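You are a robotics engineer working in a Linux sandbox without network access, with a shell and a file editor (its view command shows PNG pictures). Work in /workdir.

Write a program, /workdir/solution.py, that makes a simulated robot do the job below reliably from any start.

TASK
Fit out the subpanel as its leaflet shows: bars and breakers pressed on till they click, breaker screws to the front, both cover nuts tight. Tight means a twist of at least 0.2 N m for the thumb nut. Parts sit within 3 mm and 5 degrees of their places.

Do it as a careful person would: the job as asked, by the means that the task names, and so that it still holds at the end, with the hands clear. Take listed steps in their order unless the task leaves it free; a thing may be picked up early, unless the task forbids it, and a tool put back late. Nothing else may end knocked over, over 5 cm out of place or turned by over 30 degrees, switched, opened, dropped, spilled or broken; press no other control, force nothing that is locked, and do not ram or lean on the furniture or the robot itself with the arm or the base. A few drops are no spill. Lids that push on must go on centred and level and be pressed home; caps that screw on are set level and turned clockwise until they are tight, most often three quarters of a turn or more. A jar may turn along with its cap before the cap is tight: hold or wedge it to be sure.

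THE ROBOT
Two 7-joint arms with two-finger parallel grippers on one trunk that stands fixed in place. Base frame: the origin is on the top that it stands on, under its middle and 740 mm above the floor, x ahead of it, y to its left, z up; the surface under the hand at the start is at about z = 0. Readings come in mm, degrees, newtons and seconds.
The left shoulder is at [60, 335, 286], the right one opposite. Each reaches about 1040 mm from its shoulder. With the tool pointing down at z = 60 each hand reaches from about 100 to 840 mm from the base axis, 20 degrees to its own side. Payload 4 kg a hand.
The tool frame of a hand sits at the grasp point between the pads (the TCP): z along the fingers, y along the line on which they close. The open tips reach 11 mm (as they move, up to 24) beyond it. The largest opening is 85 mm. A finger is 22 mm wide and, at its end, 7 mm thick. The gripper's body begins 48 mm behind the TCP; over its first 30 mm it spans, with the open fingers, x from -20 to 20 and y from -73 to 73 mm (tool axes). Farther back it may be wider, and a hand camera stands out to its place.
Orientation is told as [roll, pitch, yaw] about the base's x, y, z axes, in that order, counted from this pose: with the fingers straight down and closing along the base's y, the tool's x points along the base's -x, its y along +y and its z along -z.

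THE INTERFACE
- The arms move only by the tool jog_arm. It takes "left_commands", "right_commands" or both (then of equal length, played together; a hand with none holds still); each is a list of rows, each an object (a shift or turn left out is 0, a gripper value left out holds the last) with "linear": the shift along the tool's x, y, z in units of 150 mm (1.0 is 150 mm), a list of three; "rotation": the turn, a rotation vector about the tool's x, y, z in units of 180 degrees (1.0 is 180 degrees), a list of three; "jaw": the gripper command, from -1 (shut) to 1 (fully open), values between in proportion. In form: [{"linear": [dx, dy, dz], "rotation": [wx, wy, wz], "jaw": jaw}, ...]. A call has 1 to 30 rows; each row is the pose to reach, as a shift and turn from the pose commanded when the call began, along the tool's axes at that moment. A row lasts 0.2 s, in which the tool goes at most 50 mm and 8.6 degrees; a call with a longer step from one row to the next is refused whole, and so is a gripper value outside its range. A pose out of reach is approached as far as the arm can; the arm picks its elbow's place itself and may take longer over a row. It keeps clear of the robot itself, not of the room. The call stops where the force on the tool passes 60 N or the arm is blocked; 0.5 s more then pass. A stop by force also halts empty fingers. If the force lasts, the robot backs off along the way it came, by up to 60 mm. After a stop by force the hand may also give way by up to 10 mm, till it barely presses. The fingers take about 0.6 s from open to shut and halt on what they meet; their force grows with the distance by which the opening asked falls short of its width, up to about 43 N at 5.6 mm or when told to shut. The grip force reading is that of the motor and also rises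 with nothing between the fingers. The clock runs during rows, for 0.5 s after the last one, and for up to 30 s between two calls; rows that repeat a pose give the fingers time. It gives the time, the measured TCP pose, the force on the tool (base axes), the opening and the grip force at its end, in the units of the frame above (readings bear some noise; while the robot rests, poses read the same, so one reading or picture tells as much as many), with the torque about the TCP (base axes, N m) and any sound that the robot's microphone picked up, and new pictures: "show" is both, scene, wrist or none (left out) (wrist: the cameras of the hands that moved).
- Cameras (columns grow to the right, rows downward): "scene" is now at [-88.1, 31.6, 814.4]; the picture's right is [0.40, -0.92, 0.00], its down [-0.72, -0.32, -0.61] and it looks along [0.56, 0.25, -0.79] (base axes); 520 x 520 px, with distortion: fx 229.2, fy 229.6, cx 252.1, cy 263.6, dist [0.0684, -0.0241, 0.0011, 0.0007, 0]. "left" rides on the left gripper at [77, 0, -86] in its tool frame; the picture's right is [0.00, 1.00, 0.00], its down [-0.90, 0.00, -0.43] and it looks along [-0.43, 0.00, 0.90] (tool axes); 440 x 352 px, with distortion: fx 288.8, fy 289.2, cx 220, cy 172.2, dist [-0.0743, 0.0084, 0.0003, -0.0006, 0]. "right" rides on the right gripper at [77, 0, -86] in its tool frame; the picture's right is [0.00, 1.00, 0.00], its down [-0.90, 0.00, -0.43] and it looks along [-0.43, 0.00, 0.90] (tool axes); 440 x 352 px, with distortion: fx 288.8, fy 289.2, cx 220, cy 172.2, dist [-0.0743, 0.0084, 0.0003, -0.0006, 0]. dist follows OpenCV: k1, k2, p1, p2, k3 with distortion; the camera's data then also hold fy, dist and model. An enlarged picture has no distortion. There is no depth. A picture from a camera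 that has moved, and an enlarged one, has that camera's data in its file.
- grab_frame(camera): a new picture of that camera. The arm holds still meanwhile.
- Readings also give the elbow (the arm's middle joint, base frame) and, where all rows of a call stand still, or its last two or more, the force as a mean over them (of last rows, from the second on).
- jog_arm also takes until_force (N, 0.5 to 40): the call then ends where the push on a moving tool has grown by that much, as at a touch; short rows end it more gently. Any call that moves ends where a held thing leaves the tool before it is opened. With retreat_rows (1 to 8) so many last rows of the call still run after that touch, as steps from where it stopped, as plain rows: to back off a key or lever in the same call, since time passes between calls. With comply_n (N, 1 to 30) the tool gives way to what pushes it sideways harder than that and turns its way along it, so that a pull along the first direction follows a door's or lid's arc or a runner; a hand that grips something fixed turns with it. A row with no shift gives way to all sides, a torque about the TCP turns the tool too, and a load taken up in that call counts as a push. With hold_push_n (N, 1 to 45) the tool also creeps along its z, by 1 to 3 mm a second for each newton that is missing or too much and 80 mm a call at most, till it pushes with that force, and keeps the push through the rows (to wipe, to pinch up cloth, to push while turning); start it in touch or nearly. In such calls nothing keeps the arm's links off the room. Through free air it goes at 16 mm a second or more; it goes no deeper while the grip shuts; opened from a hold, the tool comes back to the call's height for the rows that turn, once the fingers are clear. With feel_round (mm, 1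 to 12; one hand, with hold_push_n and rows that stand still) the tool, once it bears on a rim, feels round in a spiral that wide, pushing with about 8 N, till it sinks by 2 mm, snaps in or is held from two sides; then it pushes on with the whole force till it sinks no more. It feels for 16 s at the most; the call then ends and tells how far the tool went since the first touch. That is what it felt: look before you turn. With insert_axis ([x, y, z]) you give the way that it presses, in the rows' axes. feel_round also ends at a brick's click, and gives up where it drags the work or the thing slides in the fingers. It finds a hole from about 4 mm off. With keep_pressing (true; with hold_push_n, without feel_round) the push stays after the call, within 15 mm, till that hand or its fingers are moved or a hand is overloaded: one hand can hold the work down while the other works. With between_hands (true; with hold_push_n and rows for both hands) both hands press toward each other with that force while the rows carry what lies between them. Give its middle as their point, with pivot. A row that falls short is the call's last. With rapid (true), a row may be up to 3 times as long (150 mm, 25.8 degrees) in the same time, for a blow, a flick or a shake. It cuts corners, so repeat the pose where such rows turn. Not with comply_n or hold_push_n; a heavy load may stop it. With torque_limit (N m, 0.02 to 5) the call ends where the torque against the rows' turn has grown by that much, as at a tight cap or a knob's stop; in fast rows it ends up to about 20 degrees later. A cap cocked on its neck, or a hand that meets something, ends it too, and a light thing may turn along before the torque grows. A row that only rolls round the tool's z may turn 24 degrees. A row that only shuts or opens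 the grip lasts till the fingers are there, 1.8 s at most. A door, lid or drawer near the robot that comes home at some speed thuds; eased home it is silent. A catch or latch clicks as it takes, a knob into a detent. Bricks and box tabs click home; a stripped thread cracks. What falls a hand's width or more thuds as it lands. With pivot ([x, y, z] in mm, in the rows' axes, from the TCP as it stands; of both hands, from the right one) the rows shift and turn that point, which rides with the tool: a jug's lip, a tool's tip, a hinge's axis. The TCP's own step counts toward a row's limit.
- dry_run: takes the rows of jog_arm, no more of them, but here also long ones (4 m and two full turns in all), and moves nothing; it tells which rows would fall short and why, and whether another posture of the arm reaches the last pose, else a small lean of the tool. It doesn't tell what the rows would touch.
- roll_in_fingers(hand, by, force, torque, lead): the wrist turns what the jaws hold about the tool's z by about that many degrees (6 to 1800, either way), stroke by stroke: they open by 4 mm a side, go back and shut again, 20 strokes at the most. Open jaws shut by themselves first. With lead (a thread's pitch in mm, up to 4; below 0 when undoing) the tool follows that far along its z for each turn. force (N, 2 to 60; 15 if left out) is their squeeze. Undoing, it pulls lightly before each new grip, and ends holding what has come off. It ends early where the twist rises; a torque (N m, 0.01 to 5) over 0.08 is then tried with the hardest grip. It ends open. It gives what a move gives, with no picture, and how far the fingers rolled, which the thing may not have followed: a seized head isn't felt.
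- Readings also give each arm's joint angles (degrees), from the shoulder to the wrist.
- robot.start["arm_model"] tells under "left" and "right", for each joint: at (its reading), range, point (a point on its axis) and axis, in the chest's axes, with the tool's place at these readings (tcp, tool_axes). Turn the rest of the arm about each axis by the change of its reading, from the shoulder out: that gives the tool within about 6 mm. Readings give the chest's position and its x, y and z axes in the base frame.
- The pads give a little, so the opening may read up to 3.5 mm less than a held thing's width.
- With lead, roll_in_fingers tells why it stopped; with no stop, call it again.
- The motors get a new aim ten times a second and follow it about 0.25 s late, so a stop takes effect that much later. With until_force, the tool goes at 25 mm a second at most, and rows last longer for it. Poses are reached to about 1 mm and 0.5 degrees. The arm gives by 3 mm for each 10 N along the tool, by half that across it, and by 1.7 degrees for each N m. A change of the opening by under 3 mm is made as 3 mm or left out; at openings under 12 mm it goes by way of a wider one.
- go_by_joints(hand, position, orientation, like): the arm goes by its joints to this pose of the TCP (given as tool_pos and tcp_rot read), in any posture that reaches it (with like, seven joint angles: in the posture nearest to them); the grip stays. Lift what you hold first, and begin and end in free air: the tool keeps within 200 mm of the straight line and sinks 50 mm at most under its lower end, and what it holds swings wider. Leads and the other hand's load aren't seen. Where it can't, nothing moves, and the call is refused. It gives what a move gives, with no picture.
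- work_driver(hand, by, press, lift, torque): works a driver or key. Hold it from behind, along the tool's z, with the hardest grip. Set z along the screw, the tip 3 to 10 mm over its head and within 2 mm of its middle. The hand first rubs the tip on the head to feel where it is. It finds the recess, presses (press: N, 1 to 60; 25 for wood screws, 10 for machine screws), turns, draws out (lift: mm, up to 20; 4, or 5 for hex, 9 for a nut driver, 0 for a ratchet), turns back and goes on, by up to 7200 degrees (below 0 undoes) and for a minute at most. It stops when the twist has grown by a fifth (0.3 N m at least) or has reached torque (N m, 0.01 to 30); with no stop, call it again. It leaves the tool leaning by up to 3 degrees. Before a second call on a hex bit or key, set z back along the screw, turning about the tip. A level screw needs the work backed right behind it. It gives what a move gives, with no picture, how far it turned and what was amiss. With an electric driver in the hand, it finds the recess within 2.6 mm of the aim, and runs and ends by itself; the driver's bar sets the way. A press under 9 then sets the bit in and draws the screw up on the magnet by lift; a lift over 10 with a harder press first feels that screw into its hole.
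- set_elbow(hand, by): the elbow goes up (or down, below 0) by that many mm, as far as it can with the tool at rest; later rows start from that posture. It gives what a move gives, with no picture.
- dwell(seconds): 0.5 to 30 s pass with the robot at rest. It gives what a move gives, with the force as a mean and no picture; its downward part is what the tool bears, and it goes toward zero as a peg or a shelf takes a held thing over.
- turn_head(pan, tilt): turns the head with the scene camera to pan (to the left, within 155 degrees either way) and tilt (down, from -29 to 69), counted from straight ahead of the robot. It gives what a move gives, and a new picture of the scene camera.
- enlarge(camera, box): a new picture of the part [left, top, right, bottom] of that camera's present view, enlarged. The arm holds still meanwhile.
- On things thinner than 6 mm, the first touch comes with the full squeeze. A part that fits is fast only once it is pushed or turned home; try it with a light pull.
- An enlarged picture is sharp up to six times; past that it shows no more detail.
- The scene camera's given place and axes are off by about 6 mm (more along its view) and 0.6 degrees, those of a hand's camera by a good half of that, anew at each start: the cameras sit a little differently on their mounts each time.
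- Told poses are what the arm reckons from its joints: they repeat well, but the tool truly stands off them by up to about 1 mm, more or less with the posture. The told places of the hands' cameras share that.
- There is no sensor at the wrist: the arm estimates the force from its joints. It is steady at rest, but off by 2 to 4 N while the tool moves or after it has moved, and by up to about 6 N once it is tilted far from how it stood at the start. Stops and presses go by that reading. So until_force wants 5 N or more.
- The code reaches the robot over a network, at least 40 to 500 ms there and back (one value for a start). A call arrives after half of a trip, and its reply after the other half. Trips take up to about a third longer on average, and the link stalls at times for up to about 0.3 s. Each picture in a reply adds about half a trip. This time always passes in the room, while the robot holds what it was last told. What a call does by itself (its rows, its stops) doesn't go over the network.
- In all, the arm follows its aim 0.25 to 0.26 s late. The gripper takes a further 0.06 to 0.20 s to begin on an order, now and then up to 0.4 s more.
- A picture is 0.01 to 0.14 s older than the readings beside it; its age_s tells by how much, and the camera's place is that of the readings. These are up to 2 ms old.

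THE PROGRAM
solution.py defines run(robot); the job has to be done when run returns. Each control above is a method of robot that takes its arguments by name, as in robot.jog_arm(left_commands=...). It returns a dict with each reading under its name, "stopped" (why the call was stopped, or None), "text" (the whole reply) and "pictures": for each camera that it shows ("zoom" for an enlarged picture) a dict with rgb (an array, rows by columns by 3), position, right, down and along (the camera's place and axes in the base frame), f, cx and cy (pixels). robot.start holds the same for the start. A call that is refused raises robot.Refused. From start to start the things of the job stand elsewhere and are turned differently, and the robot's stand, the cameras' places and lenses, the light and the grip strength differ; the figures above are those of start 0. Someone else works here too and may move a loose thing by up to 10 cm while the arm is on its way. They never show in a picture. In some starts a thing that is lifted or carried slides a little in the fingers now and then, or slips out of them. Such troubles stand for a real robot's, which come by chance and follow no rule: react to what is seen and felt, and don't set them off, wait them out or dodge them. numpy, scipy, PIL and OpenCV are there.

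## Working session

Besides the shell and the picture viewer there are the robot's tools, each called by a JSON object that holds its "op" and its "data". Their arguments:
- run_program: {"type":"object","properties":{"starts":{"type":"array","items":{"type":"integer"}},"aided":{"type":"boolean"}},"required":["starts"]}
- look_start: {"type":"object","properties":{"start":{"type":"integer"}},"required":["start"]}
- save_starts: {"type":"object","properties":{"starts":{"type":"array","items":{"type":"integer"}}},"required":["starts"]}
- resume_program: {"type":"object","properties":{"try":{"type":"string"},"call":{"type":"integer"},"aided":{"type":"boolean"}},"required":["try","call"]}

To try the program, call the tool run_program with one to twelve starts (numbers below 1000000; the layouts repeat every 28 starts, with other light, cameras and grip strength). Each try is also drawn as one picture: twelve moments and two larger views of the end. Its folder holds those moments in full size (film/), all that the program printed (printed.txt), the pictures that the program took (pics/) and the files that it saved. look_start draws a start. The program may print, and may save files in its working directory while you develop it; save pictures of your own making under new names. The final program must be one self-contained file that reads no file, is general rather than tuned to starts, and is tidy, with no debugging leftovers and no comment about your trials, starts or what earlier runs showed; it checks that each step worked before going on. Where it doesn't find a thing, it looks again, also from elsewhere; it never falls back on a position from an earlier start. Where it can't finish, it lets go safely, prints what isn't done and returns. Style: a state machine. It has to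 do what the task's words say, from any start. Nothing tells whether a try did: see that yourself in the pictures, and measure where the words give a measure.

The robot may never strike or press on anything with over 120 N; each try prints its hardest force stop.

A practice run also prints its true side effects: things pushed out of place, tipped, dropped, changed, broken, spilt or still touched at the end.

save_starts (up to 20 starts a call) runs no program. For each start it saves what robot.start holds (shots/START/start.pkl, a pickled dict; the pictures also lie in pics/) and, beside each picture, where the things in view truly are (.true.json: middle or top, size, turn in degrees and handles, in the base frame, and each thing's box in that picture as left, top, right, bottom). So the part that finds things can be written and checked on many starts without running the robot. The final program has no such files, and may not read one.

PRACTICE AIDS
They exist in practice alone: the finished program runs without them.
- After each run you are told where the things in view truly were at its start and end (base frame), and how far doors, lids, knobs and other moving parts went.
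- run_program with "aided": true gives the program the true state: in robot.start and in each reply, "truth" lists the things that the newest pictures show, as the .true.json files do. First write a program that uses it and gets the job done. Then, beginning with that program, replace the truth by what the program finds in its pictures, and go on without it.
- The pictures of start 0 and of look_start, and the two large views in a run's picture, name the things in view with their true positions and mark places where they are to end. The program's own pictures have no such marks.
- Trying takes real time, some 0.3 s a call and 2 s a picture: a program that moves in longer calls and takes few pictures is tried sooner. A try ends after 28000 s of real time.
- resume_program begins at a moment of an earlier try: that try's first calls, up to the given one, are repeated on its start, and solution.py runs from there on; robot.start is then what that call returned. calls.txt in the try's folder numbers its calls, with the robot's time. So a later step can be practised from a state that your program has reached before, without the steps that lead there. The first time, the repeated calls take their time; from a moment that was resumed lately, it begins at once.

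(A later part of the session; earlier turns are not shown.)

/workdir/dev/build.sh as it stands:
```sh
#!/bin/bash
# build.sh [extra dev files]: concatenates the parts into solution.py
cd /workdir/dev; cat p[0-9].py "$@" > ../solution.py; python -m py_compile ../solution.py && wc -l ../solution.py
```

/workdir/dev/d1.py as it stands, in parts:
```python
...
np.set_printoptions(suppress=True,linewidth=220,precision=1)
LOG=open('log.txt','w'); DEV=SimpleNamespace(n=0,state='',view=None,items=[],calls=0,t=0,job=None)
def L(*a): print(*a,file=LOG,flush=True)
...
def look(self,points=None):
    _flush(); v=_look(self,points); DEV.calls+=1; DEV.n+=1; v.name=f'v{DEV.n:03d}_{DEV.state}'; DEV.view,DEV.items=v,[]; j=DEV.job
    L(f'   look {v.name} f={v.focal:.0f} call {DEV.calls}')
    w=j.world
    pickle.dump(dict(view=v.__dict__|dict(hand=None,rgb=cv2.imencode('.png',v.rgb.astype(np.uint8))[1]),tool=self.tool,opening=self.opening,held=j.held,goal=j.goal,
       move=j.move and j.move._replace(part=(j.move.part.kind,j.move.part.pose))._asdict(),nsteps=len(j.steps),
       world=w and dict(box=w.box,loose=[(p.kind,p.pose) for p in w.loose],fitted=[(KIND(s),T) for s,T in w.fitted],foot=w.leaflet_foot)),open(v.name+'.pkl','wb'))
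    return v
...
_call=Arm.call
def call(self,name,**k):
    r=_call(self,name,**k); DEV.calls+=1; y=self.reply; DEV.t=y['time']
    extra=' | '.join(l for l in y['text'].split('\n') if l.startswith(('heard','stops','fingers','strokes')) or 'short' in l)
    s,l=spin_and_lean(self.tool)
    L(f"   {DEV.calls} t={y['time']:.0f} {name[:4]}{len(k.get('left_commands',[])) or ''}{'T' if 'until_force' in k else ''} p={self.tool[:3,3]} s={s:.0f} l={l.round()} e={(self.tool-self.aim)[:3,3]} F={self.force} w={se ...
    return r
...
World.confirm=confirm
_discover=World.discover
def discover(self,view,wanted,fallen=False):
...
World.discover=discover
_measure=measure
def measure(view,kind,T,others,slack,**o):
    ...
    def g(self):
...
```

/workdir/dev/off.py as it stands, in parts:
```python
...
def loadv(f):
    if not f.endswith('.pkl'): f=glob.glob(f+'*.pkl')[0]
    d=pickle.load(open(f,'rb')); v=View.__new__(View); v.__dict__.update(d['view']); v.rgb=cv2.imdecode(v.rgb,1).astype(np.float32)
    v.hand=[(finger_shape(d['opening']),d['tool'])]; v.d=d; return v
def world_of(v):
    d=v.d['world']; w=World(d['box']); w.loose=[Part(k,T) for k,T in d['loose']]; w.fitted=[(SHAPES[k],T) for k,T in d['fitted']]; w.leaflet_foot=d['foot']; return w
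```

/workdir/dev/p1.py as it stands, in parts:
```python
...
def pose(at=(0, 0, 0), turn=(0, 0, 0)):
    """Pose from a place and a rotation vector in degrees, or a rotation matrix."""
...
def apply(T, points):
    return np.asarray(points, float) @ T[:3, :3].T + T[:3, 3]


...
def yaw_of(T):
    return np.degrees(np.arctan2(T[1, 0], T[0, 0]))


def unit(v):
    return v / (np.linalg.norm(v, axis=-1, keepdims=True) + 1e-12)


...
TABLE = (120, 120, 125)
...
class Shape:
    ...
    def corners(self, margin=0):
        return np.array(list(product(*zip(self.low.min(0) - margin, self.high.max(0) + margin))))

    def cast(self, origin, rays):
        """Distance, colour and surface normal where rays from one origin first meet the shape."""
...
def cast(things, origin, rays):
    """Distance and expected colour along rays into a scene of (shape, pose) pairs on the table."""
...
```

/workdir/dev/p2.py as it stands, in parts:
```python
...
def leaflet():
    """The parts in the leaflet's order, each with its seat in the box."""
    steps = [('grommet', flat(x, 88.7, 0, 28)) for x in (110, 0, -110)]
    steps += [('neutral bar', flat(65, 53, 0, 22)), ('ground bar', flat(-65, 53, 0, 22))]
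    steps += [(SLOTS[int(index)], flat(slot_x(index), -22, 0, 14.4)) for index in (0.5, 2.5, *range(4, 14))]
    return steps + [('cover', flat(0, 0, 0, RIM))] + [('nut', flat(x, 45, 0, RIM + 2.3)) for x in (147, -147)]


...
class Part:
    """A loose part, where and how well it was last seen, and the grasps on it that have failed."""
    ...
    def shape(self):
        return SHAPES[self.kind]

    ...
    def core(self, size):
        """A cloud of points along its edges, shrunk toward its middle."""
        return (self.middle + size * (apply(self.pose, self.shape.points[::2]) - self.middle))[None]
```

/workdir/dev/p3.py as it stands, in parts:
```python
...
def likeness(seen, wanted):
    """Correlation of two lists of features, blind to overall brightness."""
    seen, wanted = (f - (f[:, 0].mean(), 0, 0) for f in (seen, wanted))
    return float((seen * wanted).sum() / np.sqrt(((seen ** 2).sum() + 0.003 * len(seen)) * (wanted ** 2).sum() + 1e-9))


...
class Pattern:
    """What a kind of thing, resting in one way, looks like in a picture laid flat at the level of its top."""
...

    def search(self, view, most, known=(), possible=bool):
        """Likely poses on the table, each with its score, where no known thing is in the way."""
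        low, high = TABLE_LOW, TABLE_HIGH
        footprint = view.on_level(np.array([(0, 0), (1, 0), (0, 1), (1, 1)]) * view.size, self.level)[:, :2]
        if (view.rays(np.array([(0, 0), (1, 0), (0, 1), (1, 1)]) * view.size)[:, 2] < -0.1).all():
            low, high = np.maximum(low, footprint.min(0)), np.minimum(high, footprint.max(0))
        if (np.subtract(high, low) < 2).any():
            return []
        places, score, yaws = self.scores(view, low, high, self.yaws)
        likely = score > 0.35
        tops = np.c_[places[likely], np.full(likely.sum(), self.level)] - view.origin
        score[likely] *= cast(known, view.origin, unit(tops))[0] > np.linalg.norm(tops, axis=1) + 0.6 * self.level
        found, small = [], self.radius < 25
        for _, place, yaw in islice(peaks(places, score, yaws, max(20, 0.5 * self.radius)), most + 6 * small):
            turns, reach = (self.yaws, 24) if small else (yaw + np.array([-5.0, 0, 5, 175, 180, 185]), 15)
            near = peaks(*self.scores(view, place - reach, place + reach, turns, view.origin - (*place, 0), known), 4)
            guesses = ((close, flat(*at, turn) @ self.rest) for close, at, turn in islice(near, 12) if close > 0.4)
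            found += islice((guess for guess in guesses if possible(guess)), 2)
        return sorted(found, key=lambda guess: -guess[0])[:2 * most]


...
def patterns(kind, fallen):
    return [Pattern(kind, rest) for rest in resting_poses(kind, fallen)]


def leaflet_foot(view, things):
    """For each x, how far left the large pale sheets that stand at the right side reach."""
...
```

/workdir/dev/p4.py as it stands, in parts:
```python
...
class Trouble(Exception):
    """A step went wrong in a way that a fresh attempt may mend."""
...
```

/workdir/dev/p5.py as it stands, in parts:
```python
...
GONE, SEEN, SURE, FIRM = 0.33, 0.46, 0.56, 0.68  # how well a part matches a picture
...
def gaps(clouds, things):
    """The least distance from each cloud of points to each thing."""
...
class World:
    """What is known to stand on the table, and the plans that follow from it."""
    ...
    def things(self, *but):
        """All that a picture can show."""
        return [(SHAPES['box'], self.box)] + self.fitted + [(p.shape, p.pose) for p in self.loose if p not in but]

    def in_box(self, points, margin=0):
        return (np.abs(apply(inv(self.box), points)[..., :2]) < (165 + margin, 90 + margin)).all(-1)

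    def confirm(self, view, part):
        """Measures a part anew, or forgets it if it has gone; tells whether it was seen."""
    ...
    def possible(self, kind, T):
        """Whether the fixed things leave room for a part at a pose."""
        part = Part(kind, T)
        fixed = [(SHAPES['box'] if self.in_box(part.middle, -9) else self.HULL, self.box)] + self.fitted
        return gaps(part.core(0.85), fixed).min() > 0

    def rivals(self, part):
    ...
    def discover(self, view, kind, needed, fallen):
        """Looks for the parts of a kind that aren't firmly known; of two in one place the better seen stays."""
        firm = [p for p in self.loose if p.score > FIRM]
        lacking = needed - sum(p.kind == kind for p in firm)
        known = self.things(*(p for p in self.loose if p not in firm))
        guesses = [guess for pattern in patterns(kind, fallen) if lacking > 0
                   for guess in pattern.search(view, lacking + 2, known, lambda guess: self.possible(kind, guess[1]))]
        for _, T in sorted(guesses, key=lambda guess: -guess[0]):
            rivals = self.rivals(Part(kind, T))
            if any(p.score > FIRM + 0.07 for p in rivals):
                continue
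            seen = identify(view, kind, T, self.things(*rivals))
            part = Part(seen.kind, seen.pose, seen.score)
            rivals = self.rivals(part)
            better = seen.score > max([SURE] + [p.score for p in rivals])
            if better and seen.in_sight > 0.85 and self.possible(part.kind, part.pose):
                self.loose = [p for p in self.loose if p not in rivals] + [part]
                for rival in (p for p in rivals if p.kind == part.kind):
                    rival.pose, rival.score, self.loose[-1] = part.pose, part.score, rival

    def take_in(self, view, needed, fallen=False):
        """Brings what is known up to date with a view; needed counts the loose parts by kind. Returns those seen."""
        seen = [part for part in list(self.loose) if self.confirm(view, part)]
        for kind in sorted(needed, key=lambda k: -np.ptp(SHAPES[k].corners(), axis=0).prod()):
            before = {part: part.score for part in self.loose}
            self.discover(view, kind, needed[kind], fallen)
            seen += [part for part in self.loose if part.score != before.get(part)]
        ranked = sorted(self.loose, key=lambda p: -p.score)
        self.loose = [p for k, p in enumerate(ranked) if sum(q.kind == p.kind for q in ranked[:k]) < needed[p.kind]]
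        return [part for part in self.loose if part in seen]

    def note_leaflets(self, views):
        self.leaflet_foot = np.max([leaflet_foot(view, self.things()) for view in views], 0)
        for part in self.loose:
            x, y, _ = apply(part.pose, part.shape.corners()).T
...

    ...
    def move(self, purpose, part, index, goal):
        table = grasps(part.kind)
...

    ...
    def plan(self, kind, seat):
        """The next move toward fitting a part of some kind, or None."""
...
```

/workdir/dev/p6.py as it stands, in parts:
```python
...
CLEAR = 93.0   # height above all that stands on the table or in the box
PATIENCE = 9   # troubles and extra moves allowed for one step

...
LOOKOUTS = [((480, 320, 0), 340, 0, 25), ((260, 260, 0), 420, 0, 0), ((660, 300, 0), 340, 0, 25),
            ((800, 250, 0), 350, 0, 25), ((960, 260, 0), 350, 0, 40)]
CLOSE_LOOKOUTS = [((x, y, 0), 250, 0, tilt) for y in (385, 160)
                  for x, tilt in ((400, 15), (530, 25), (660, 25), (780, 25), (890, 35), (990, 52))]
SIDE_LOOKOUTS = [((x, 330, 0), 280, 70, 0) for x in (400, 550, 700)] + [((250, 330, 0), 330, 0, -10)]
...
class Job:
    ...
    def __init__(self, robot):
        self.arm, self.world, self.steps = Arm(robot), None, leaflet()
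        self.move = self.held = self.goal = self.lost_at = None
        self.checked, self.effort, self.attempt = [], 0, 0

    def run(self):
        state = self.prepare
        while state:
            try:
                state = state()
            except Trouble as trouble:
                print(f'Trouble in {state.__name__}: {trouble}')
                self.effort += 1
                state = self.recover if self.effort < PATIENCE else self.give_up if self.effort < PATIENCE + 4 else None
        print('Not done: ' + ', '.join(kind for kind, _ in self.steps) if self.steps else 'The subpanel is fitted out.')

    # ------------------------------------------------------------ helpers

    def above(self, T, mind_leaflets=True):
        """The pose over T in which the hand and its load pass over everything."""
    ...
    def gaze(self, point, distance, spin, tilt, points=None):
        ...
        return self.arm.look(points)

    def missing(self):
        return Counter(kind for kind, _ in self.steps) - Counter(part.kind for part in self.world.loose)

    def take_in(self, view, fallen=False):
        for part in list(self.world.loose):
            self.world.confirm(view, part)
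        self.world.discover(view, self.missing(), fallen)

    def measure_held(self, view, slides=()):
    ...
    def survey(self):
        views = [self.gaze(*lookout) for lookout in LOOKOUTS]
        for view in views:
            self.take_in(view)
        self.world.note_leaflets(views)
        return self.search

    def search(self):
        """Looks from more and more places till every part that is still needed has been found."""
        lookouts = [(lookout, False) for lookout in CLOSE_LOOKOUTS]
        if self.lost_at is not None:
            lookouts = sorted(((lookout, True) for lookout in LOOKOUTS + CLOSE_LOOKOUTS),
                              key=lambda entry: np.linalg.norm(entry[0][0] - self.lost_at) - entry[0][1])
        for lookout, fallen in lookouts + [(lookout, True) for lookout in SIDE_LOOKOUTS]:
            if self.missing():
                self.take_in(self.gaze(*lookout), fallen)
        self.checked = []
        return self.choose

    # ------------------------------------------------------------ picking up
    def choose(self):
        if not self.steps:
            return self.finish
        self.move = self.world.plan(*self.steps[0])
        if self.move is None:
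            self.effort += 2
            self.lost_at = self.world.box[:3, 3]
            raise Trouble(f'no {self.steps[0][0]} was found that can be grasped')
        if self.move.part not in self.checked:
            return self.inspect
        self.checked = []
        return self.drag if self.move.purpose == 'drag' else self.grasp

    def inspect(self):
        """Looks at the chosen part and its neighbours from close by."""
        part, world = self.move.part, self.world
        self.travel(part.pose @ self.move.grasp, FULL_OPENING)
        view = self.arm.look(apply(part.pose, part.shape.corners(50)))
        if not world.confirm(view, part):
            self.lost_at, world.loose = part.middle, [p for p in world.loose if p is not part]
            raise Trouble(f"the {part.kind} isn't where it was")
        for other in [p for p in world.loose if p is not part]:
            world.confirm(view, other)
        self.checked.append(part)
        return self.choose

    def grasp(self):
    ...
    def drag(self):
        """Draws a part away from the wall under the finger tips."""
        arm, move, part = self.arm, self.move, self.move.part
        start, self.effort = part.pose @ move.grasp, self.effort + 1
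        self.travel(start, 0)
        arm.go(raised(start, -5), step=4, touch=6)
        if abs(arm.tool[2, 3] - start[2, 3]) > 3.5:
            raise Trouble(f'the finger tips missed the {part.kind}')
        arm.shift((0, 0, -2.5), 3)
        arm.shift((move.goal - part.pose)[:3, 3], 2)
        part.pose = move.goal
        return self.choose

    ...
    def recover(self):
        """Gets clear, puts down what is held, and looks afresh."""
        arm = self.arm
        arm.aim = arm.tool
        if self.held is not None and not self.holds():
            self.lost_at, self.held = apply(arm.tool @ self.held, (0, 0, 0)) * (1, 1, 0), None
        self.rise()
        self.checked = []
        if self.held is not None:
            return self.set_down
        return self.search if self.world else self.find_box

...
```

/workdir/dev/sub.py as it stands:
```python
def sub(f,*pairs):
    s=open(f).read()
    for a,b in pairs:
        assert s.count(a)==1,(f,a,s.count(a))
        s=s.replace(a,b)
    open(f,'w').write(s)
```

```bash
cd /workdir/dev; python - <<'E'
from sub import sub
sub('p3.py',
("""            found += islice((guess for guess in guesses if possible(guess)), 2)
        return sorted(found, key=lambda guess: -guess[0])[:2 * most]
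""","""            found += islice(filter(possible, guesses), 1)
        return sorted(found, key=lambda guess: -guess[0])[:most + 3 * small]
"""),
("""    def search(self, view, most, known=(), possible=bool):
        \"\"\"Likely poses on the table, each with its score, where no known thing is in the way.\"\"\"
""","""    def search(self, view, most, known=(), closed=(), possible=bool):
        \"\"\"Likely poses on the table, each with its score, where no known or closed thing is in the way.\"\"\"
"""),
("score[likely] *= cast(known, view.origin, unit(tops))[0]","score[likely] *= cast([*known, *closed], view.origin, unit(tops))[0]"))
sub('p5.py',
("""        known = self.things(*(p for p in self.loose if p not in firm))
        guesses = [guess for pattern in patterns(kind, fallen) if lacking > 0
                   for guess in pattern.search(view, lacking + 2, known, lambda guess: self.possible(kind, guess[1]))]
""","""        known, closed = self.things(*(p for p in self.loose if p not in firm)), [(self.HULL, self.box)] * (not fallen)
        guesses = [guess for pattern in patterns(kind, fallen) if lacking > 0
                   for guess in pattern.search(view, lacking + 2, known, closed, lambda g: self.possible(kind, g[1]))]
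"""))
E
(time python t15.py d 0 2 > ../tmp/a.txt &  python t15.py d 6 11 13 18 19 > ../tmp/b.txt; wait); cat ../tmp/a.txt ../tmp/b.txt
```

```text
visible 152 missed 10 [(0, 's1', 'grommet', (610, 326)), (0, 's2', 'grommet', (610, 326)), (0, 'c0', 'grommet', (610, 326)), (0, 6, 'grommet', (610, 326)), (0, 8, 'grommet', (610, 326)), (0, 9, 'grommet', (610, 326)), (0, 25, 'main', (736, 127)), (2, 's1', 'neutral bar', (488, 328)), (2, 's2', 'grommet', (774, 348)), (2, 's2', 'neutral bar', (488, 328))] 
false 7 [(0, 's2', 'neutral bar', (479, 356), 0.6), (0, 9, 'grommet', (607, 322), 0.57), (0, 11, 'grommet', (427, 367), 0.57), (0, 14, 'grommet', (902, 413), 0.58), (2, 's1', 'ground bar', (594, 353), 0.67), (2, 's2', 'grommet', (458, 323), 0.63), (2, 'c2', 'ground bar', (583, 354), 0.58)]
visible 169 missed 7 [(6, 's2', 'blank', (742, 141)), (11, 's1', 'neutral bar', (497, 320)), (11, 's2', 'grommet', (644, 334)), (11, 's2', 'neutral bar', (497, 320)), (11, 's2', 'yellow', (729, 299)), (11, 's3', 'yellow', (729, 299)), (19, 's2', 'grommet', (633, 314))] 
false 11 [(11, 's1', 'grommet', (539, 313), 0.64), (11, 's1', 'neutral bar', (497, 324), 0.57), (11, 'c0', 'grommet', (489, 334), 0.57), (11, 'c1', 'white', (779, 160), 0.57), (11, 'c3', 'grommet', (734, 372), 0.58), (13, 's3', 'grommet', (1009, 218), 0.57), (13, 'c1', 'blank', (771, 145), 0.8), (18, 'c1', 'grommet', (793, 222), 0.58), (19, 'c1', 'blank', (774, 144), 0.73), (19, 'c1', 'grommet', (794, 260), 0.58), (19, 'c2', 'ground bar', (583, 364), 0.69)]
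real	3m52.849s
user	3m49.955s
sys	0m1.256s
```

```bash
cd /workdir/dev; python - <<'E'
from sub import sub
sub('p5.py',
("""        return gaps(part.core(0.85), fixed).min() > 0
""","""        return gaps(part.core(0.85) + (0, 0, 5), fixed).min() > 0
"""),
("""better = seen.score > max([SURE] + [p.score for p in rivals])""","""better = seen.score > max([FIRM if self.in_box(part.middle) else SURE] + [p.score for p in rivals])"""))
sub('p6.py',
("PATIENCE = 9   # troubles and extra moves allowed for one step","PATIENCE = 45  # effort allowed for one step: a choice counts one, a trouble three"),
("""                self.effort += 1
                state = self.recover if self.effort < PATIENCE else self.give_up if self.effort < PATIENCE + 4 else None
""","""                self.effort += 3
                state = self.recover if self.effort < PATIENCE else self.give_up if self.effort < PATIENCE + 12 else None
"""),
("""        self.checked, self.effort, self.attempt = [], 0, 0
""","""        self.checked, self.effort, self.attempt, self.dropped = [], 0, 0, False
"""),
("""    def missing(self):
        return Counter(kind for kind, _ in self.steps) - Counter(part.kind for part in self.world.loose)

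    def take_in(self, view, fallen=False):
        for part in list(self.world.loose):
            self.world.confirm(view, part)
        self.world.discover(view, self.missing(), fallen)
""","""    def needed(self):
        return Counter(kind for kind, _ in self.steps)

    def missing(self):
        return self.needed() - Counter(part.kind for part in self.world.loose)
"""),
("""            self.take_in(view)
        self.world.note""","""            self.world.take_in(view, self.needed())
        self.world.note"""),
("""        lookouts = [(lookout, False) for lookout in CLOSE_LOOKOUTS]
        if self.lost_at is not None:
            lookouts = sorted(((lookout, True) for lookout in LOOKOUTS + CLOSE_LOOKOUTS),
                              key=lambda entry: np.linalg.norm(entry[0][0] - self.lost_at) - entry[0][1])
        for lookout, fallen in lookouts + [(lookout, True) for lookout in SIDE_LOOKOUTS]:
            if self.missing():
                self.take_in(self.gaze(*lookout), fallen)
        self.checked = []
        return self.choose
""","""        lookouts = SIDE_LOOKOUTS + CLOSE_LOOKOUTS
        if self.lost_at is not None:
            lookouts = sorted(LOOKOUTS + lookouts, key=lambda lookout: np.linalg.norm(lookout[0] - self.lost_at) - lookout[1])
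        for lookout in lookouts:
            if self.missing():
                self.world.take_in(self.gaze(*lookout), self.needed(), self.dropped)
        self.checked, self.dropped = [], bool(self.missing())
        return self.choose
"""),
("""        if not self.steps:
            return self.finish
        self.move = self.world.plan(*self.steps[0])
        if self.move is None:
            self.effort += 2
""","""        self.effort += 1
        if not self.steps or self.effort > PATIENCE:
            return self.finish
        self.move = self.world.plan(*self.steps[0])
        if self.move is None:
            self.effort += 12
"""),
("""        view = self.arm.look(apply(part.pose, part.shape.corners(50)))
        if not world.confirm(view, part):
            self.lost_at, world.loose = part.middle, [p for p in world.loose if p is not part]
            raise Trouble(f"the {part.kind} isn't where it was")
        for other in [p for p in world.loose if p is not part]:
            world.confirm(view, other)
        self.checked.append(part)
        return self.choose
""","""        missing, self.lost_at = self.missing(), part.middle
        world.take_in(self.arm.look(apply(part.pose, part.shape.corners(50))), self.needed())
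        self.checked.append(part)
        return self.search if self.missing() - missing else self.choose
"""),
("""        start, self.effort = part.pose @ move.grasp, self.effort + 1
""","""        start = part.pose @ move.grasp
"""),
("""        self.effort += 1
        wanted =""","""        wanted ="""),
("""            self.lost_at, self.held = apply(arm.tool @ self.held, (0, 0, 0)) * (1, 1, 0), None
""","""            self.lost_at, self.held, self.dropped = (arm.tool @ self.held)[:3, 3] * (1, 1, 0), None, True
"""))
sub('p5.py',
('''needed counts the loose parts by kind. Returns those seen."""
        seen = [part for part in list(self.loose) if self.confirm(view, part)]
''','''needed counts the loose parts by kind."""
        for part in list(self.loose):
            self.confirm(view, part)
'''),
("""            before = {part: part.score for part in self.loose}
""",""),
("""            seen += [part for part in self.loose if part.score != before.get(part)]
""",""),
("""        return [part for part in self.loose if part in seen]
""",""))
s=open('d1.py').read()
a=s.index('_discover=World.discover'); b=s.index('_measure=measure')
s=s[:a]+'''_take=World.take_in
def take_in(self,view,needed,fallen=False):
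    old={p:(p.kind,p.pose) for p in self.loose}; t=_time.process_time(); _take(self,view,needed,fallen)
    D=lambda p:f'{p.kind} {p.pose[:3,3].round()} {yaw_of(p.pose):.0f} up{p.pose[2,2]:.1f} s{p.score:.2f}'
    new=[p for p in self.loose if p not in old or np.abs(p.pose-old[p][1]).max()>4]
    L(f'     take_in {view.name} {_time.process_time()-t:.1f}s fallen={fallen} new',[D(p) for p in new],'gone',[D(p) for p in old if p not in self.loose],'missing',dict(needed-Counter(p.kind for p in self.loose)))
    if view is DEV.view: DEV.items+=[(p.kind,p.pose) for p in new]
World.take_in=take_in
'''+s[b:]
s=s.replace("    r=_call(self,name,**k);","    if _time.time()-T0>3300 or DEV.calls>1500: raise SystemExit('watchdog')\n    r=_call(self,name,**k);").replace("LOG=open","T0=_time.time(); LOG=open")
s=s.replace("loose=[(p.kind,p.pose) for p in w.loose]","loose=[(p.kind,p.pose,p.score) for p in w.loose]")
open('d1.py','w').write(s)
sub('off.py',("[Part(k,T) for k,T in d['loose']]","[Part(*a) for a in d['loose']]"))
E
grep -n "TABLE\b" p3.py | head; ./build.sh d1.py; python t12.py 0 0 11 2>&1 | tail -5; python - <<'E'
exec(open('/workdir/dev/off.py').read())
v=[loadv(f'/workdir/runs/018_start0/v{n:03d}') for n in range(6,11)]
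w=World(v[0].d['world']['box']); need=Counter(k for k,_ in leaflet())
for a in v: w.take_in(a,need); print(need-Counter(p.kind for p in w.loose))
w.note_leaflets(v); print(w.leaflet_foot[::10]); print([(p.kind,round(p.score,2)) for p in w.loose])
print(Pattern('box').search(loadv('/workdir/runs/018_start0/v001'),1))
E
```

```text
5:ON_TABLE = (20, 20, 0.6, 0.3, 0.3, 20)
76:    wanted = features(colour[near & clear], TABLE)
87:def identify(view, kind, T, others, slack=ON_TABLE):
134:        wanted = features(cv2.GaussianBlur(colour, (3, 3), 0.6), TABLE) * self.shape.weights
153:            seen -= np.nan_to_num(features(colour, TABLE)).reshape(seen.shape)
198:    hidden = (cast(things, view.origin, rays)[1] != TABLE).any(1).reshape(x.shape)
1611 ../solution.py
   0.8s set down nut         at [441. 367.] yaw    2 w26/40 spin   62 lean [-0.  0.] tcp [ 0.  0. 26.] -> [405. 422.] yaw   -0 spin   60
   0.5s drag     neutral bar at [497. 320.] yaw    7 w0/0 spin   90 lean [ 0. -0.] tcp [ 0.  0. 47.] -> [497. 359.] yaw    7 spin   90
   0.3s set down white       at [1017.  230.] yaw  -17 w44/58 spin  -17 lean [-16. -53.] tcp [-7.  0. 65.] -> [693. 368.] yaw   -0 spin   -0
   0.3s set down yellow      at [1010.  400.] yaw    0 w44/58 spin    0 lean [  0. -55.] tcp [-9.  0. 65.] -> [693. 368.] yaw   -0 spin   -0
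   moves 26 worst 0.8
Counter({'yellow': 4, 'blue': 3, 'white': 2, 'grommet': 1, 'main': 1, 'red': 1, 'blank': 1, 'cover': 1})
Counter({'yellow': 4, 'blue': 3, 'white': 2, 'main': 1, 'red': 1, 'blank': 1})
Counter({'yellow': 2, 'white': 2, 'blue': 2, 'red': 1, 'blank': 1})
Counter()
Counter()
[-1000. -1000. -1000. -1000. -1000. -1000. -1000. -1000. -1000. -1000. -1000. -1000. -1000. -1000. -1000. -1000. -1000. -1000. -1000. -1000. -1000. -1000.
 -1000. -1000. -1000. -1000. -1000. -1000. -1000. -1000. -1000. -1000. -1000. -1000. -1000. -1000. -1000. -1000. -1000. -1000. -1000. -1000. -1000. -1000.
 -1000. -1000. -1000. -1000. -1000. -1000. -1000.]
[('grommet', 0.93), ('cover', 0.91), ('yellow', 0.87), ('ground bar', 0.86), ('blue', 0.85), ('blue', 0.85), ('white', 0.85), ('nut', 0.84), ('blue', 0.83), ('white', 0.79), ('yellow', 0.78), ('yellow', 0.77), ('red', 0.76), ('blank', 0.76), ('grommet', 0.75), ('nut', 0.74), ('yellow', 0.72), ('main', 0.72), ('neutral bar', 0.65), ('grommet', 0.65)]
[(np.float32(0.7083692), array([[  1.  ,   0.  ,   0.  , 546.91],
       [  0.  ,   1.  ,   0.  , 219.  ],
       [  0.  ,   0.  ,   1.  ,   0.  ],
       [  0.  ,   0.  ,   0.  ,   1.  ]]))]
```

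```bash
cd /workdir/dev; python - <<'E'
from sub import sub
sub('p3.py',("""    hidden = (cast(things, view.origin, rays)[1] != TABLE).any(1).reshape(x.shape)
""","""    hidden = cast(things, view.origin, rays)[0].reshape(x.shape) < np.linalg.norm(grid - view.origin, axis=2) - 0.5
"""))
E
python - <<'E'
exec(open('/workdir/dev/off.py').read())
v=[loadv(f'/workdir/runs/018_start0/v{n:03d}') for n in range(6,11)]
w=world_of(loadv('/workdir/runs/018_start0/v011'))
print(w.leaflet_foot[::10]); w.note_leaflets(v); print(w.leaflet_foot[::10])
E
./build.sh d1.py
```

```text
[-1000. -1000. -1000. -1000. -1000. -1000. -1000. -1000. -1000. -1000.    40.    42.    42.    42.    42.    42.    42.    42.    42. -1000. -1000. -1000.
 -1000.    28.    28.    28.    26.    26.    26.    24.    24.    22.    22.    22.    20.    20.    20.    18.    18.    16.    16.    16.    14.    14.
    12.   -22. -1000. -1000. -1000. -1000. -1000.]
[-1000. -1000. -1000. -1000. -1000. -1000. -1000. -1000. -1000. -1000.    40.    42.    42.    42.    42.    42.    42.    42.    42. -1000. -1000. -1000.
 -1000.    28.    28.    28.    26.    26.    26.    24.    24.    22.    22.    22.    20.    20.    20.    18.    18.    16.    16.    16.    14.    14.
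    12.   -22. -1000. -1000. -1000. -1000. -1000.]
1611 ../solution.py
```

{"op": "run_program", "data": {"starts": [0,1,3,4]}}

```text
start 0: the program ran to its end; ended at 948 s after 531 calls; force stops 0; side effects: none; picture: runs/019_start0/film.png
truly, at the start (base frame, mm): cable grommet middle [610.0, 326.0, 14.0], turned 166.0 degrees; cable grommet middle [665.0, 412.0, 14.0], turned 178.0 degrees; cable grommet middle [610.0, 439.0, 14.0], turned -169.0 degrees; subpanel cover middle [249.0, 231.0, 12.0], turned -92.0 degrees; neutral bar middle [467.0, 355.0, 12.0], turned -176.0 degrees; ground bar middle [622.0, 373.0, 12.0], turned 175.0 degrees; main breaker middle [736.0, 127.0, 34.0], turned -177.0 degrees; red double breaker middle [835.0, 385.0, 34.0], turned -166.0 degrees; yellow breaker middle [912.0, 273.0, 34.0], turned 155.0 degrees; yellow breaker middle [727.0, 325.0, 34.0], turned -178.0 degrees; white breaker middle [978.0, 160.0, 34.0], turned 176.0 degrees; blue breaker middle [799.0, 250.0, 34.0], turned -174.0 degrees; white breaker middle [907.0, 392.0, 34.0], turned -171.0 degrees; yellow breaker middle [824.0, 123.0, 34.0], turned 163.0 degrees; blue breaker middle [979.0, 265.0, 34.0], turned 152.0 degrees; blue breaker middle [923.0, 104.0, 34.0], turned 149.0 degrees
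truly, at the end (base frame, mm): cable grommet middle [440.0, 304.0, 42.0], turned 0.0 degrees; cable grommet middle [551.0, 304.0, 42.0], turned 180.0 degrees; cable grommet middle [660.0, 304.0, 42.0], turned 180.0 degrees; subpanel cover middle [249.0, 234.0, 12.0], turned -92.0 degrees; neutral bar middle [615.0, 268.0, 34.0], turned -180.0 degrees; ground bar middle [485.0, 268.0, 34.0], turned -180.0 degrees; main breaker middle [664.0, 193.0, 48.0], turned 180.0 degrees; red double breaker middle [626.0, 193.0, 48.0], turned 180.0 degrees; yellow breaker middle [579.0, 193.0, 48.0], turned 180.0 degrees; yellow breaker middle [502.0, 193.0, 48.0], turned 180.0 degrees; white breaker middle [522.0, 193.0, 48.0], turned 180.0 degrees; blue breaker middle [541.0, 193.0, 48.0], turned 180.0 degrees; white breaker middle [560.0, 193.0, 48.0], turned 180.0 degrees; blue breaker middle [464.0, 193.0, 48.0], turned 180.0 degrees; blue breaker middle [483.0, 193.0, 48.0], turned 180.0 degrees; yellow breaker middle [445.0, 193.0, 48.0], turned 180.0 degrees
[step 18 call 509 view 100] Trouble in inspect: stopped in row 12 (left hand): the arm was blocked (forearm on something outside); the commanded pose is now the measured one
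[step 18 call 510 view 100] Trouble in inspect: stopped in row 2 (left hand): the arm was blocked (forearm on something outside); the commanded pose is now the measured one
[step 18 call 512 view 100] Trouble in inspect: the arm fell short of its aim
[step 18 call 514 view 100] Trouble in inspect: the arm fell short of its aim
[step 18 call 516 view 100] Trouble in inspect: the arm fell short of its aim
[step 18 call 518 view 100] Trouble in inspect: the arm fell short of its aim
[step 18 call 520 view 100] Trouble in inspect: the arm fell short of its aim
[step 18 call 522 view 100] Trouble in inspect: the arm fell short of its aim
[step 18 call 524 view 100] Trouble in inspect: the arm fell short of its aim
[step 18 call 526 view 100] Trouble in inspect: the arm fell short of its aim
[step 18 call 528 view 100] Trouble in inspect: the arm fell short of its aim
[step 18 call 530 view 100] Trouble in inspect: the arm fell short of its aim
Not done: cover, nut, nut
robot time 947 real 745 cpu 90 views 100 calls 531

start 1: the program ran to its end; ended at 347 s after 159 calls; force stops 0; side effects: none; picture: runs/019_start1/film.png
truly, at the start (base frame, mm): cable grommet middle [704.0, 420.0, 14.0], turned -152.0 degrees; cable grommet middle [710.0, 363.0, 14.0], turned 177.0 degrees; cable grommet middle [530.0, 434.0, 14.0], turned -166.0 degrees; subpanel cover middle [237.0, 252.0, 12.0], turned -80.0 degrees; neutral bar middle [432.0, 329.0, 12.0], turned 178.0 degrees; ground bar middle [607.0, 341.0, 12.0], turned -175.0 degrees; main breaker middle [779.0, 113.0, 34.0], turned -172.0 degrees; red double breaker middle [848.0, 375.0, 34.0], turned 171.0 degrees; yellow breaker middle [914.0, 279.0, 34.0], turned -167.0 degrees; yellow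 breaker middle [766.0, 374.0, 34.0], turned -164.0 degrees; white breaker middle [963.0, 111.0, 34.0], turned -151.0 degrees; blue breaker middle [772.0, 255.0, 34.0], turned -157.0 degrees; white breaker middle [901.0, 377.0, 34.0], turned -177.0 degrees; yellow breaker middle [853.0, 154.0, 34.0], turned -172.0 degrees; blue breaker middle [975.0, 271.0, 34.0], turned 152.0 degrees; blue breaker middle [894.0, 136.0, 34.0], turned 179.0 degrees
truly, at the end (base frame, mm): cable grommet middle [551.0, 303.0, 42.0], turned -180.0 degrees; cable grommet middle [719.0, 361.0, 14.0], turned 176.0 degrees; cable grommet middle [661.0, 303.0, 42.0], turned 180.0 degrees; subpanel cover middle [237.0, 252.0, 12.0], turned -80.0 degrees; neutral bar middle [432.0, 329.0, 12.0], turned 178.0 degrees; ground bar middle [607.0, 341.0, 12.0], turned -175.0 degrees; main breaker middle [779.0, 113.0, 34.0], turned -172.0 degrees; red double breaker middle [848.0, 375.0, 34.0], turned 171.0 degrees; yellow breaker middle [914.0, 279.0, 34.0], turned -167.0 degrees; yellow breaker middle [766.0, 374.0, 34.0], turned -164.0 degrees; white breaker middle [963.0, 111.0, 34.0], turned -151.0 degrees; blue breaker middle [772.0, 255.0, 34.0], turned -157.0 degrees; white breaker middle [901.0, 377.0, 34.0], turned -177.0 degrees; yellow breaker middle [853.0, 154.0, 34.0], turned -172.0 degrees; blue breaker middle [975.0, 271.0, 34.0], turned 152.0 degrees; blue breaker middle [894.0, 136.0, 34.0], turned 179.0 degrees
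[step 3 call 110 view 25] Trouble in align: the grommet sits badly in the fingers
[step 3 call 113 view 25] Trouble in set_down: the grommet met something on its way down
[step 3 call 116 view 25] Trouble in set_down: the grommet met something on its way down
[step 3 call 119 view 25] Trouble in set_down: the grommet met something on its way down
[step 3 call 122 view 25] Trouble in set_down: the grommet met something on its way down
[step 3 call 125 view 25] Trouble in set_down: the grommet met something on its way down
[step 3 call 128 view 25] Trouble in set_down: the grommet met something on its way down
[step 3 call 131 view 25] Trouble in set_down: the grommet met something on its way down
[step 3 call 134 view 25] Trouble in set_down: the grommet met something on its way down
[step 3 call 137 view 25] Trouble in set_down: the grommet met something on its way down
[step 3 call 140 view 25] Trouble in set_down: the grommet met something on its way down
[step 3 call 143 view 25] Trouble in set_down: the grommet met something on its way down
[step 3 call 146 view 25] Trouble in set_down: the grommet met something on its way down
[step 3 call 149 view 25] Trouble in set_down: the grommet met something on its way down
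[step 3 call 152 view 25] Trouble in set_down: the grommet met something on its way down
Not done: grommet, neutral bar, ground bar, main, red, yellow, yellow, white, blue, white, yellow, blue, blue, yellow, blank, cover, nut, nut
robot time 347 real 299 cpu 47 views 25 calls 159

start 3: the program ran to its end; ended at 687 s after 353 calls; force stops 0; side effects: none; picture: runs/019_start3/film.png
truly, at the start (base frame, mm): cable grommet middle [669.0, 432.0, 14.0], turned 162.0 degrees; cable grommet middle [602.0, 409.0, 14.0], turned -171.0 degrees; cable grommet middle [546.0, 427.0, 14.0], turned 170.0 degrees; subpanel cover middle [264.0, 274.0, 12.0], turned -97.0 degrees; neutral bar middle [462.0, 345.0, 12.0], turned -161.0 degrees; ground bar middle [612.0, 334.0, 12.0], turned 174.0 degrees; main breaker middle [760.0, 103.0, 34.0], turned -180.0 degrees; red double breaker middle [843.0, 387.0, 34.0], turned 166.0 degrees; yellow breaker middle [882.0, 276.0, 34.0], turned -180.0 degrees; yellow breaker middle [769.0, 367.0, 34.0], turned 154.0 degrees; white breaker middle [972.0, 122.0, 34.0], turned 165.0 degrees; blue breaker middle [772.0, 213.0, 34.0], turned 169.0 degrees; white breaker middle [921.0, 362.0, 34.0], turned -176.0 degrees; yellow breaker middle [828.0, 153.0, 34.0], turned 161.0 degrees; blue breaker middle [972.0, 257.0, 34.0], turned 166.0 degrees; blue breaker middle [894.0, 105.0, 34.0], turned -167.0 degrees
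truly, at the end (base frame, mm): cable grommet middle [440.0, 303.0, 42.0], turned 180.0 degrees; cable grommet middle [550.0, 303.0, 42.0], turned 180.0 degrees; cable grommet middle [660.0, 303.0, 42.0], turned -179.0 degrees; subpanel cover middle [264.0, 274.0, 12.0], turned -97.0 degrees; neutral bar middle [615.0, 268.0, 34.0], turned 180.0 degrees; ground bar middle [485.0, 268.0, 34.0], turned 0.0 degrees; main breaker middle [664.0, 193.0, 48.0], turned 180.0 degrees; red double breaker middle [626.0, 193.0, 48.0], turned 180.0 degrees; yellow breaker middle [882.0, 276.0, 34.0], turned -180.0 degrees; yellow breaker middle [598.0, 193.0, 48.0], turned 180.0 degrees; white breaker middle [1017.0, 145.0, 9.0], turned 117.0 degrees; blue breaker middle [541.0, 193.0, 48.0], turned 180.0 degrees; white breaker middle [560.0, 193.0, 48.0], turned 180.0 degrees; yellow breaker middle [579.0, 193.0, 48.0], turned 180.0 degrees; blue breaker middle [972.0, 257.0, 34.0], turned 166.0 degrees; blue breaker middle [894.0, 105.0, 34.0], turned -167.0 degrees
[step 4 call 112 view 26] Trouble in grasp: the fingers met something on the way to the neutral bar
[step 10 call 270 view 58] Trouble in align: the white sits badly in the fingers
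[step 10 call 272 view 58] Trouble in set_down: the white met something on its way down
[step 10 call 275 view 58] Trouble in set_down: the white met something on its way down
[step 10 call 278 view 58] Trouble in set_down: the white met something on its way down
[step 10 call 281 view 58] Trouble in set_down: the white met something on its way down
[step 10 call 284 view 58] Trouble in set_down: the white met something on its way down
[step 10 call 287 view 58] Trouble in set_down: the white met something on its way down
[step 10 call 290 view 58] Trouble in set_down: the white met something on its way down
[step 12 call 349 view 69] Trouble in carry: stopped in row 6 (left hand): the held thing left the tool; the commanded pose is now the measured one
[step 12 call 352 view 70] Trouble in choose: no white was found that can be grasped
[step 12 call 352 view 70] Trouble in choose: no white was found that can be grasped
[step 12 call 352 view 70] Trouble in choose: no white was found that can be grasped
Not done: white, yellow, blue, blue, yellow, blank, cover, nut, nut
robot time 686 real 553 cpu 77 views 70 calls 353

start 4: the program ran to its end; ended at 1127 s after 671 calls; force stops 0; side effects: none; picture: runs/019_start4/film.png
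truly, at the start (base frame, mm): cable grommet middle [740.0, 348.0, 14.0], turned -172.0 degrees; cable grommet middle [639.0, 404.0, 14.0], turned 154.0 degrees; cable grommet middle [517.0, 431.0, 14.0], turned -158.0 degrees; subpanel cover middle [257.0, 259.0, 12.0], turned -96.0 degrees; neutral bar middle [463.0, 335.0, 12.0], turned -169.0 degrees; ground bar middle [597.0, 329.0, 12.0], turned 166.0 degrees; main breaker middle [735.0, 102.0, 34.0], turned 155.0 degrees; red double breaker middle [854.0, 373.0, 34.0], turned 166.0 degrees; yellow breaker middle [884.0, 255.0, 34.0], turned -179.0 degrees; yellow breaker middle [790.0, 354.0, 34.0], turned 168.0 degrees; white breaker middle [979.0, 101.0, 34.0], turned 164.0 degrees; blue breaker middle [796.0, 255.0, 34.0], turned -170.0 degrees; white breaker middle [924.0, 351.0, 34.0], turned 178.0 degrees; yellow breaker middle [842.0, 111.0, 34.0], turned -177.0 degrees; blue breaker middle [959.0, 197.0, 34.0], turned -166.0 degrees; blue breaker middle [914.0, 122.0, 34.0], turned -179.0 degrees
truly, at the end (base frame, mm): cable grommet middle [440.0, 304.0, 42.0], turned -180.0 degrees; cable grommet middle [550.0, 303.0, 42.0], turned -180.0 degrees; cable grommet middle [660.0, 303.0, 42.0], turned -179.0 degrees; subpanel cover middle [551.0, 216.0, 68.0], turned -180.0 degrees; neutral bar middle [615.0, 268.0, 34.0], turned -180.0 degrees; ground bar middle [485.0, 268.0, 34.0], turned 0.0 degrees; main breaker middle [664.0, 193.0, 48.0], turned -180.0 degrees; red double breaker middle [626.0, 193.0, 48.0], turned -180.0 degrees; yellow breaker middle [502.0, 193.0, 48.0], turned 180.0 degrees; yellow breaker middle [598.0, 193.0, 48.0], turned 180.0 degrees; white breaker middle [521.0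, 193.0, 48.0], turned 180.0 degrees; blue breaker middle [540.0, 193.0, 48.0], turned -180.0 degrees; white breaker middle [560.0, 193.0, 48.0], turned -180.0 degrees; yellow breaker middle [579.0, 193.0, 48.0], turned -180.0 degrees; blue breaker middle [464.0, 193.0, 48.0], turned 180.0 degrees; blue breaker middle [483.0, 193.0, 48.0], turned -180.0 degrees
[step 9 call 265 view 56] Trouble in align: the yellow sits badly in the fingers
[step 13 call 389 view 79] Trouble in align: the yellow sits badly in the fingers
[step 19 call 569 view 115] Trouble in align: the nut sits badly in the fingers
[step 19 call 586 view 118] Trouble in align: the nut sits badly in the fingers
[step 19 call 602 view 121] Trouble in align: the nut sits badly in the fingers
[step 19 call 618 view 124] Trouble in align: the nut sits badly in the fingers
[step 19 call 635 view 127] Trouble in align: the nut sits badly in the fingers
[step 19 call 651 view 130] Trouble in align: the nut sits badly in the fingers
[step 19 call 653 view 130] Trouble in set_down: the nut met something on its way down
[step 19 call 656 view 130] Trouble in set_down: the nut met something on its way down
[step 19 call 659 view 130] Trouble in set_down: the nut met something on its way down
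[step 19 call 662 view 130] Trouble in set_down: the nut met something on its way down
[step 19 call 665 view 130] Trouble in set_down: the nut met something on its way down
Not done: nut, nut
robot time 1126 real 885 cpu 101 views 130 calls 671
```

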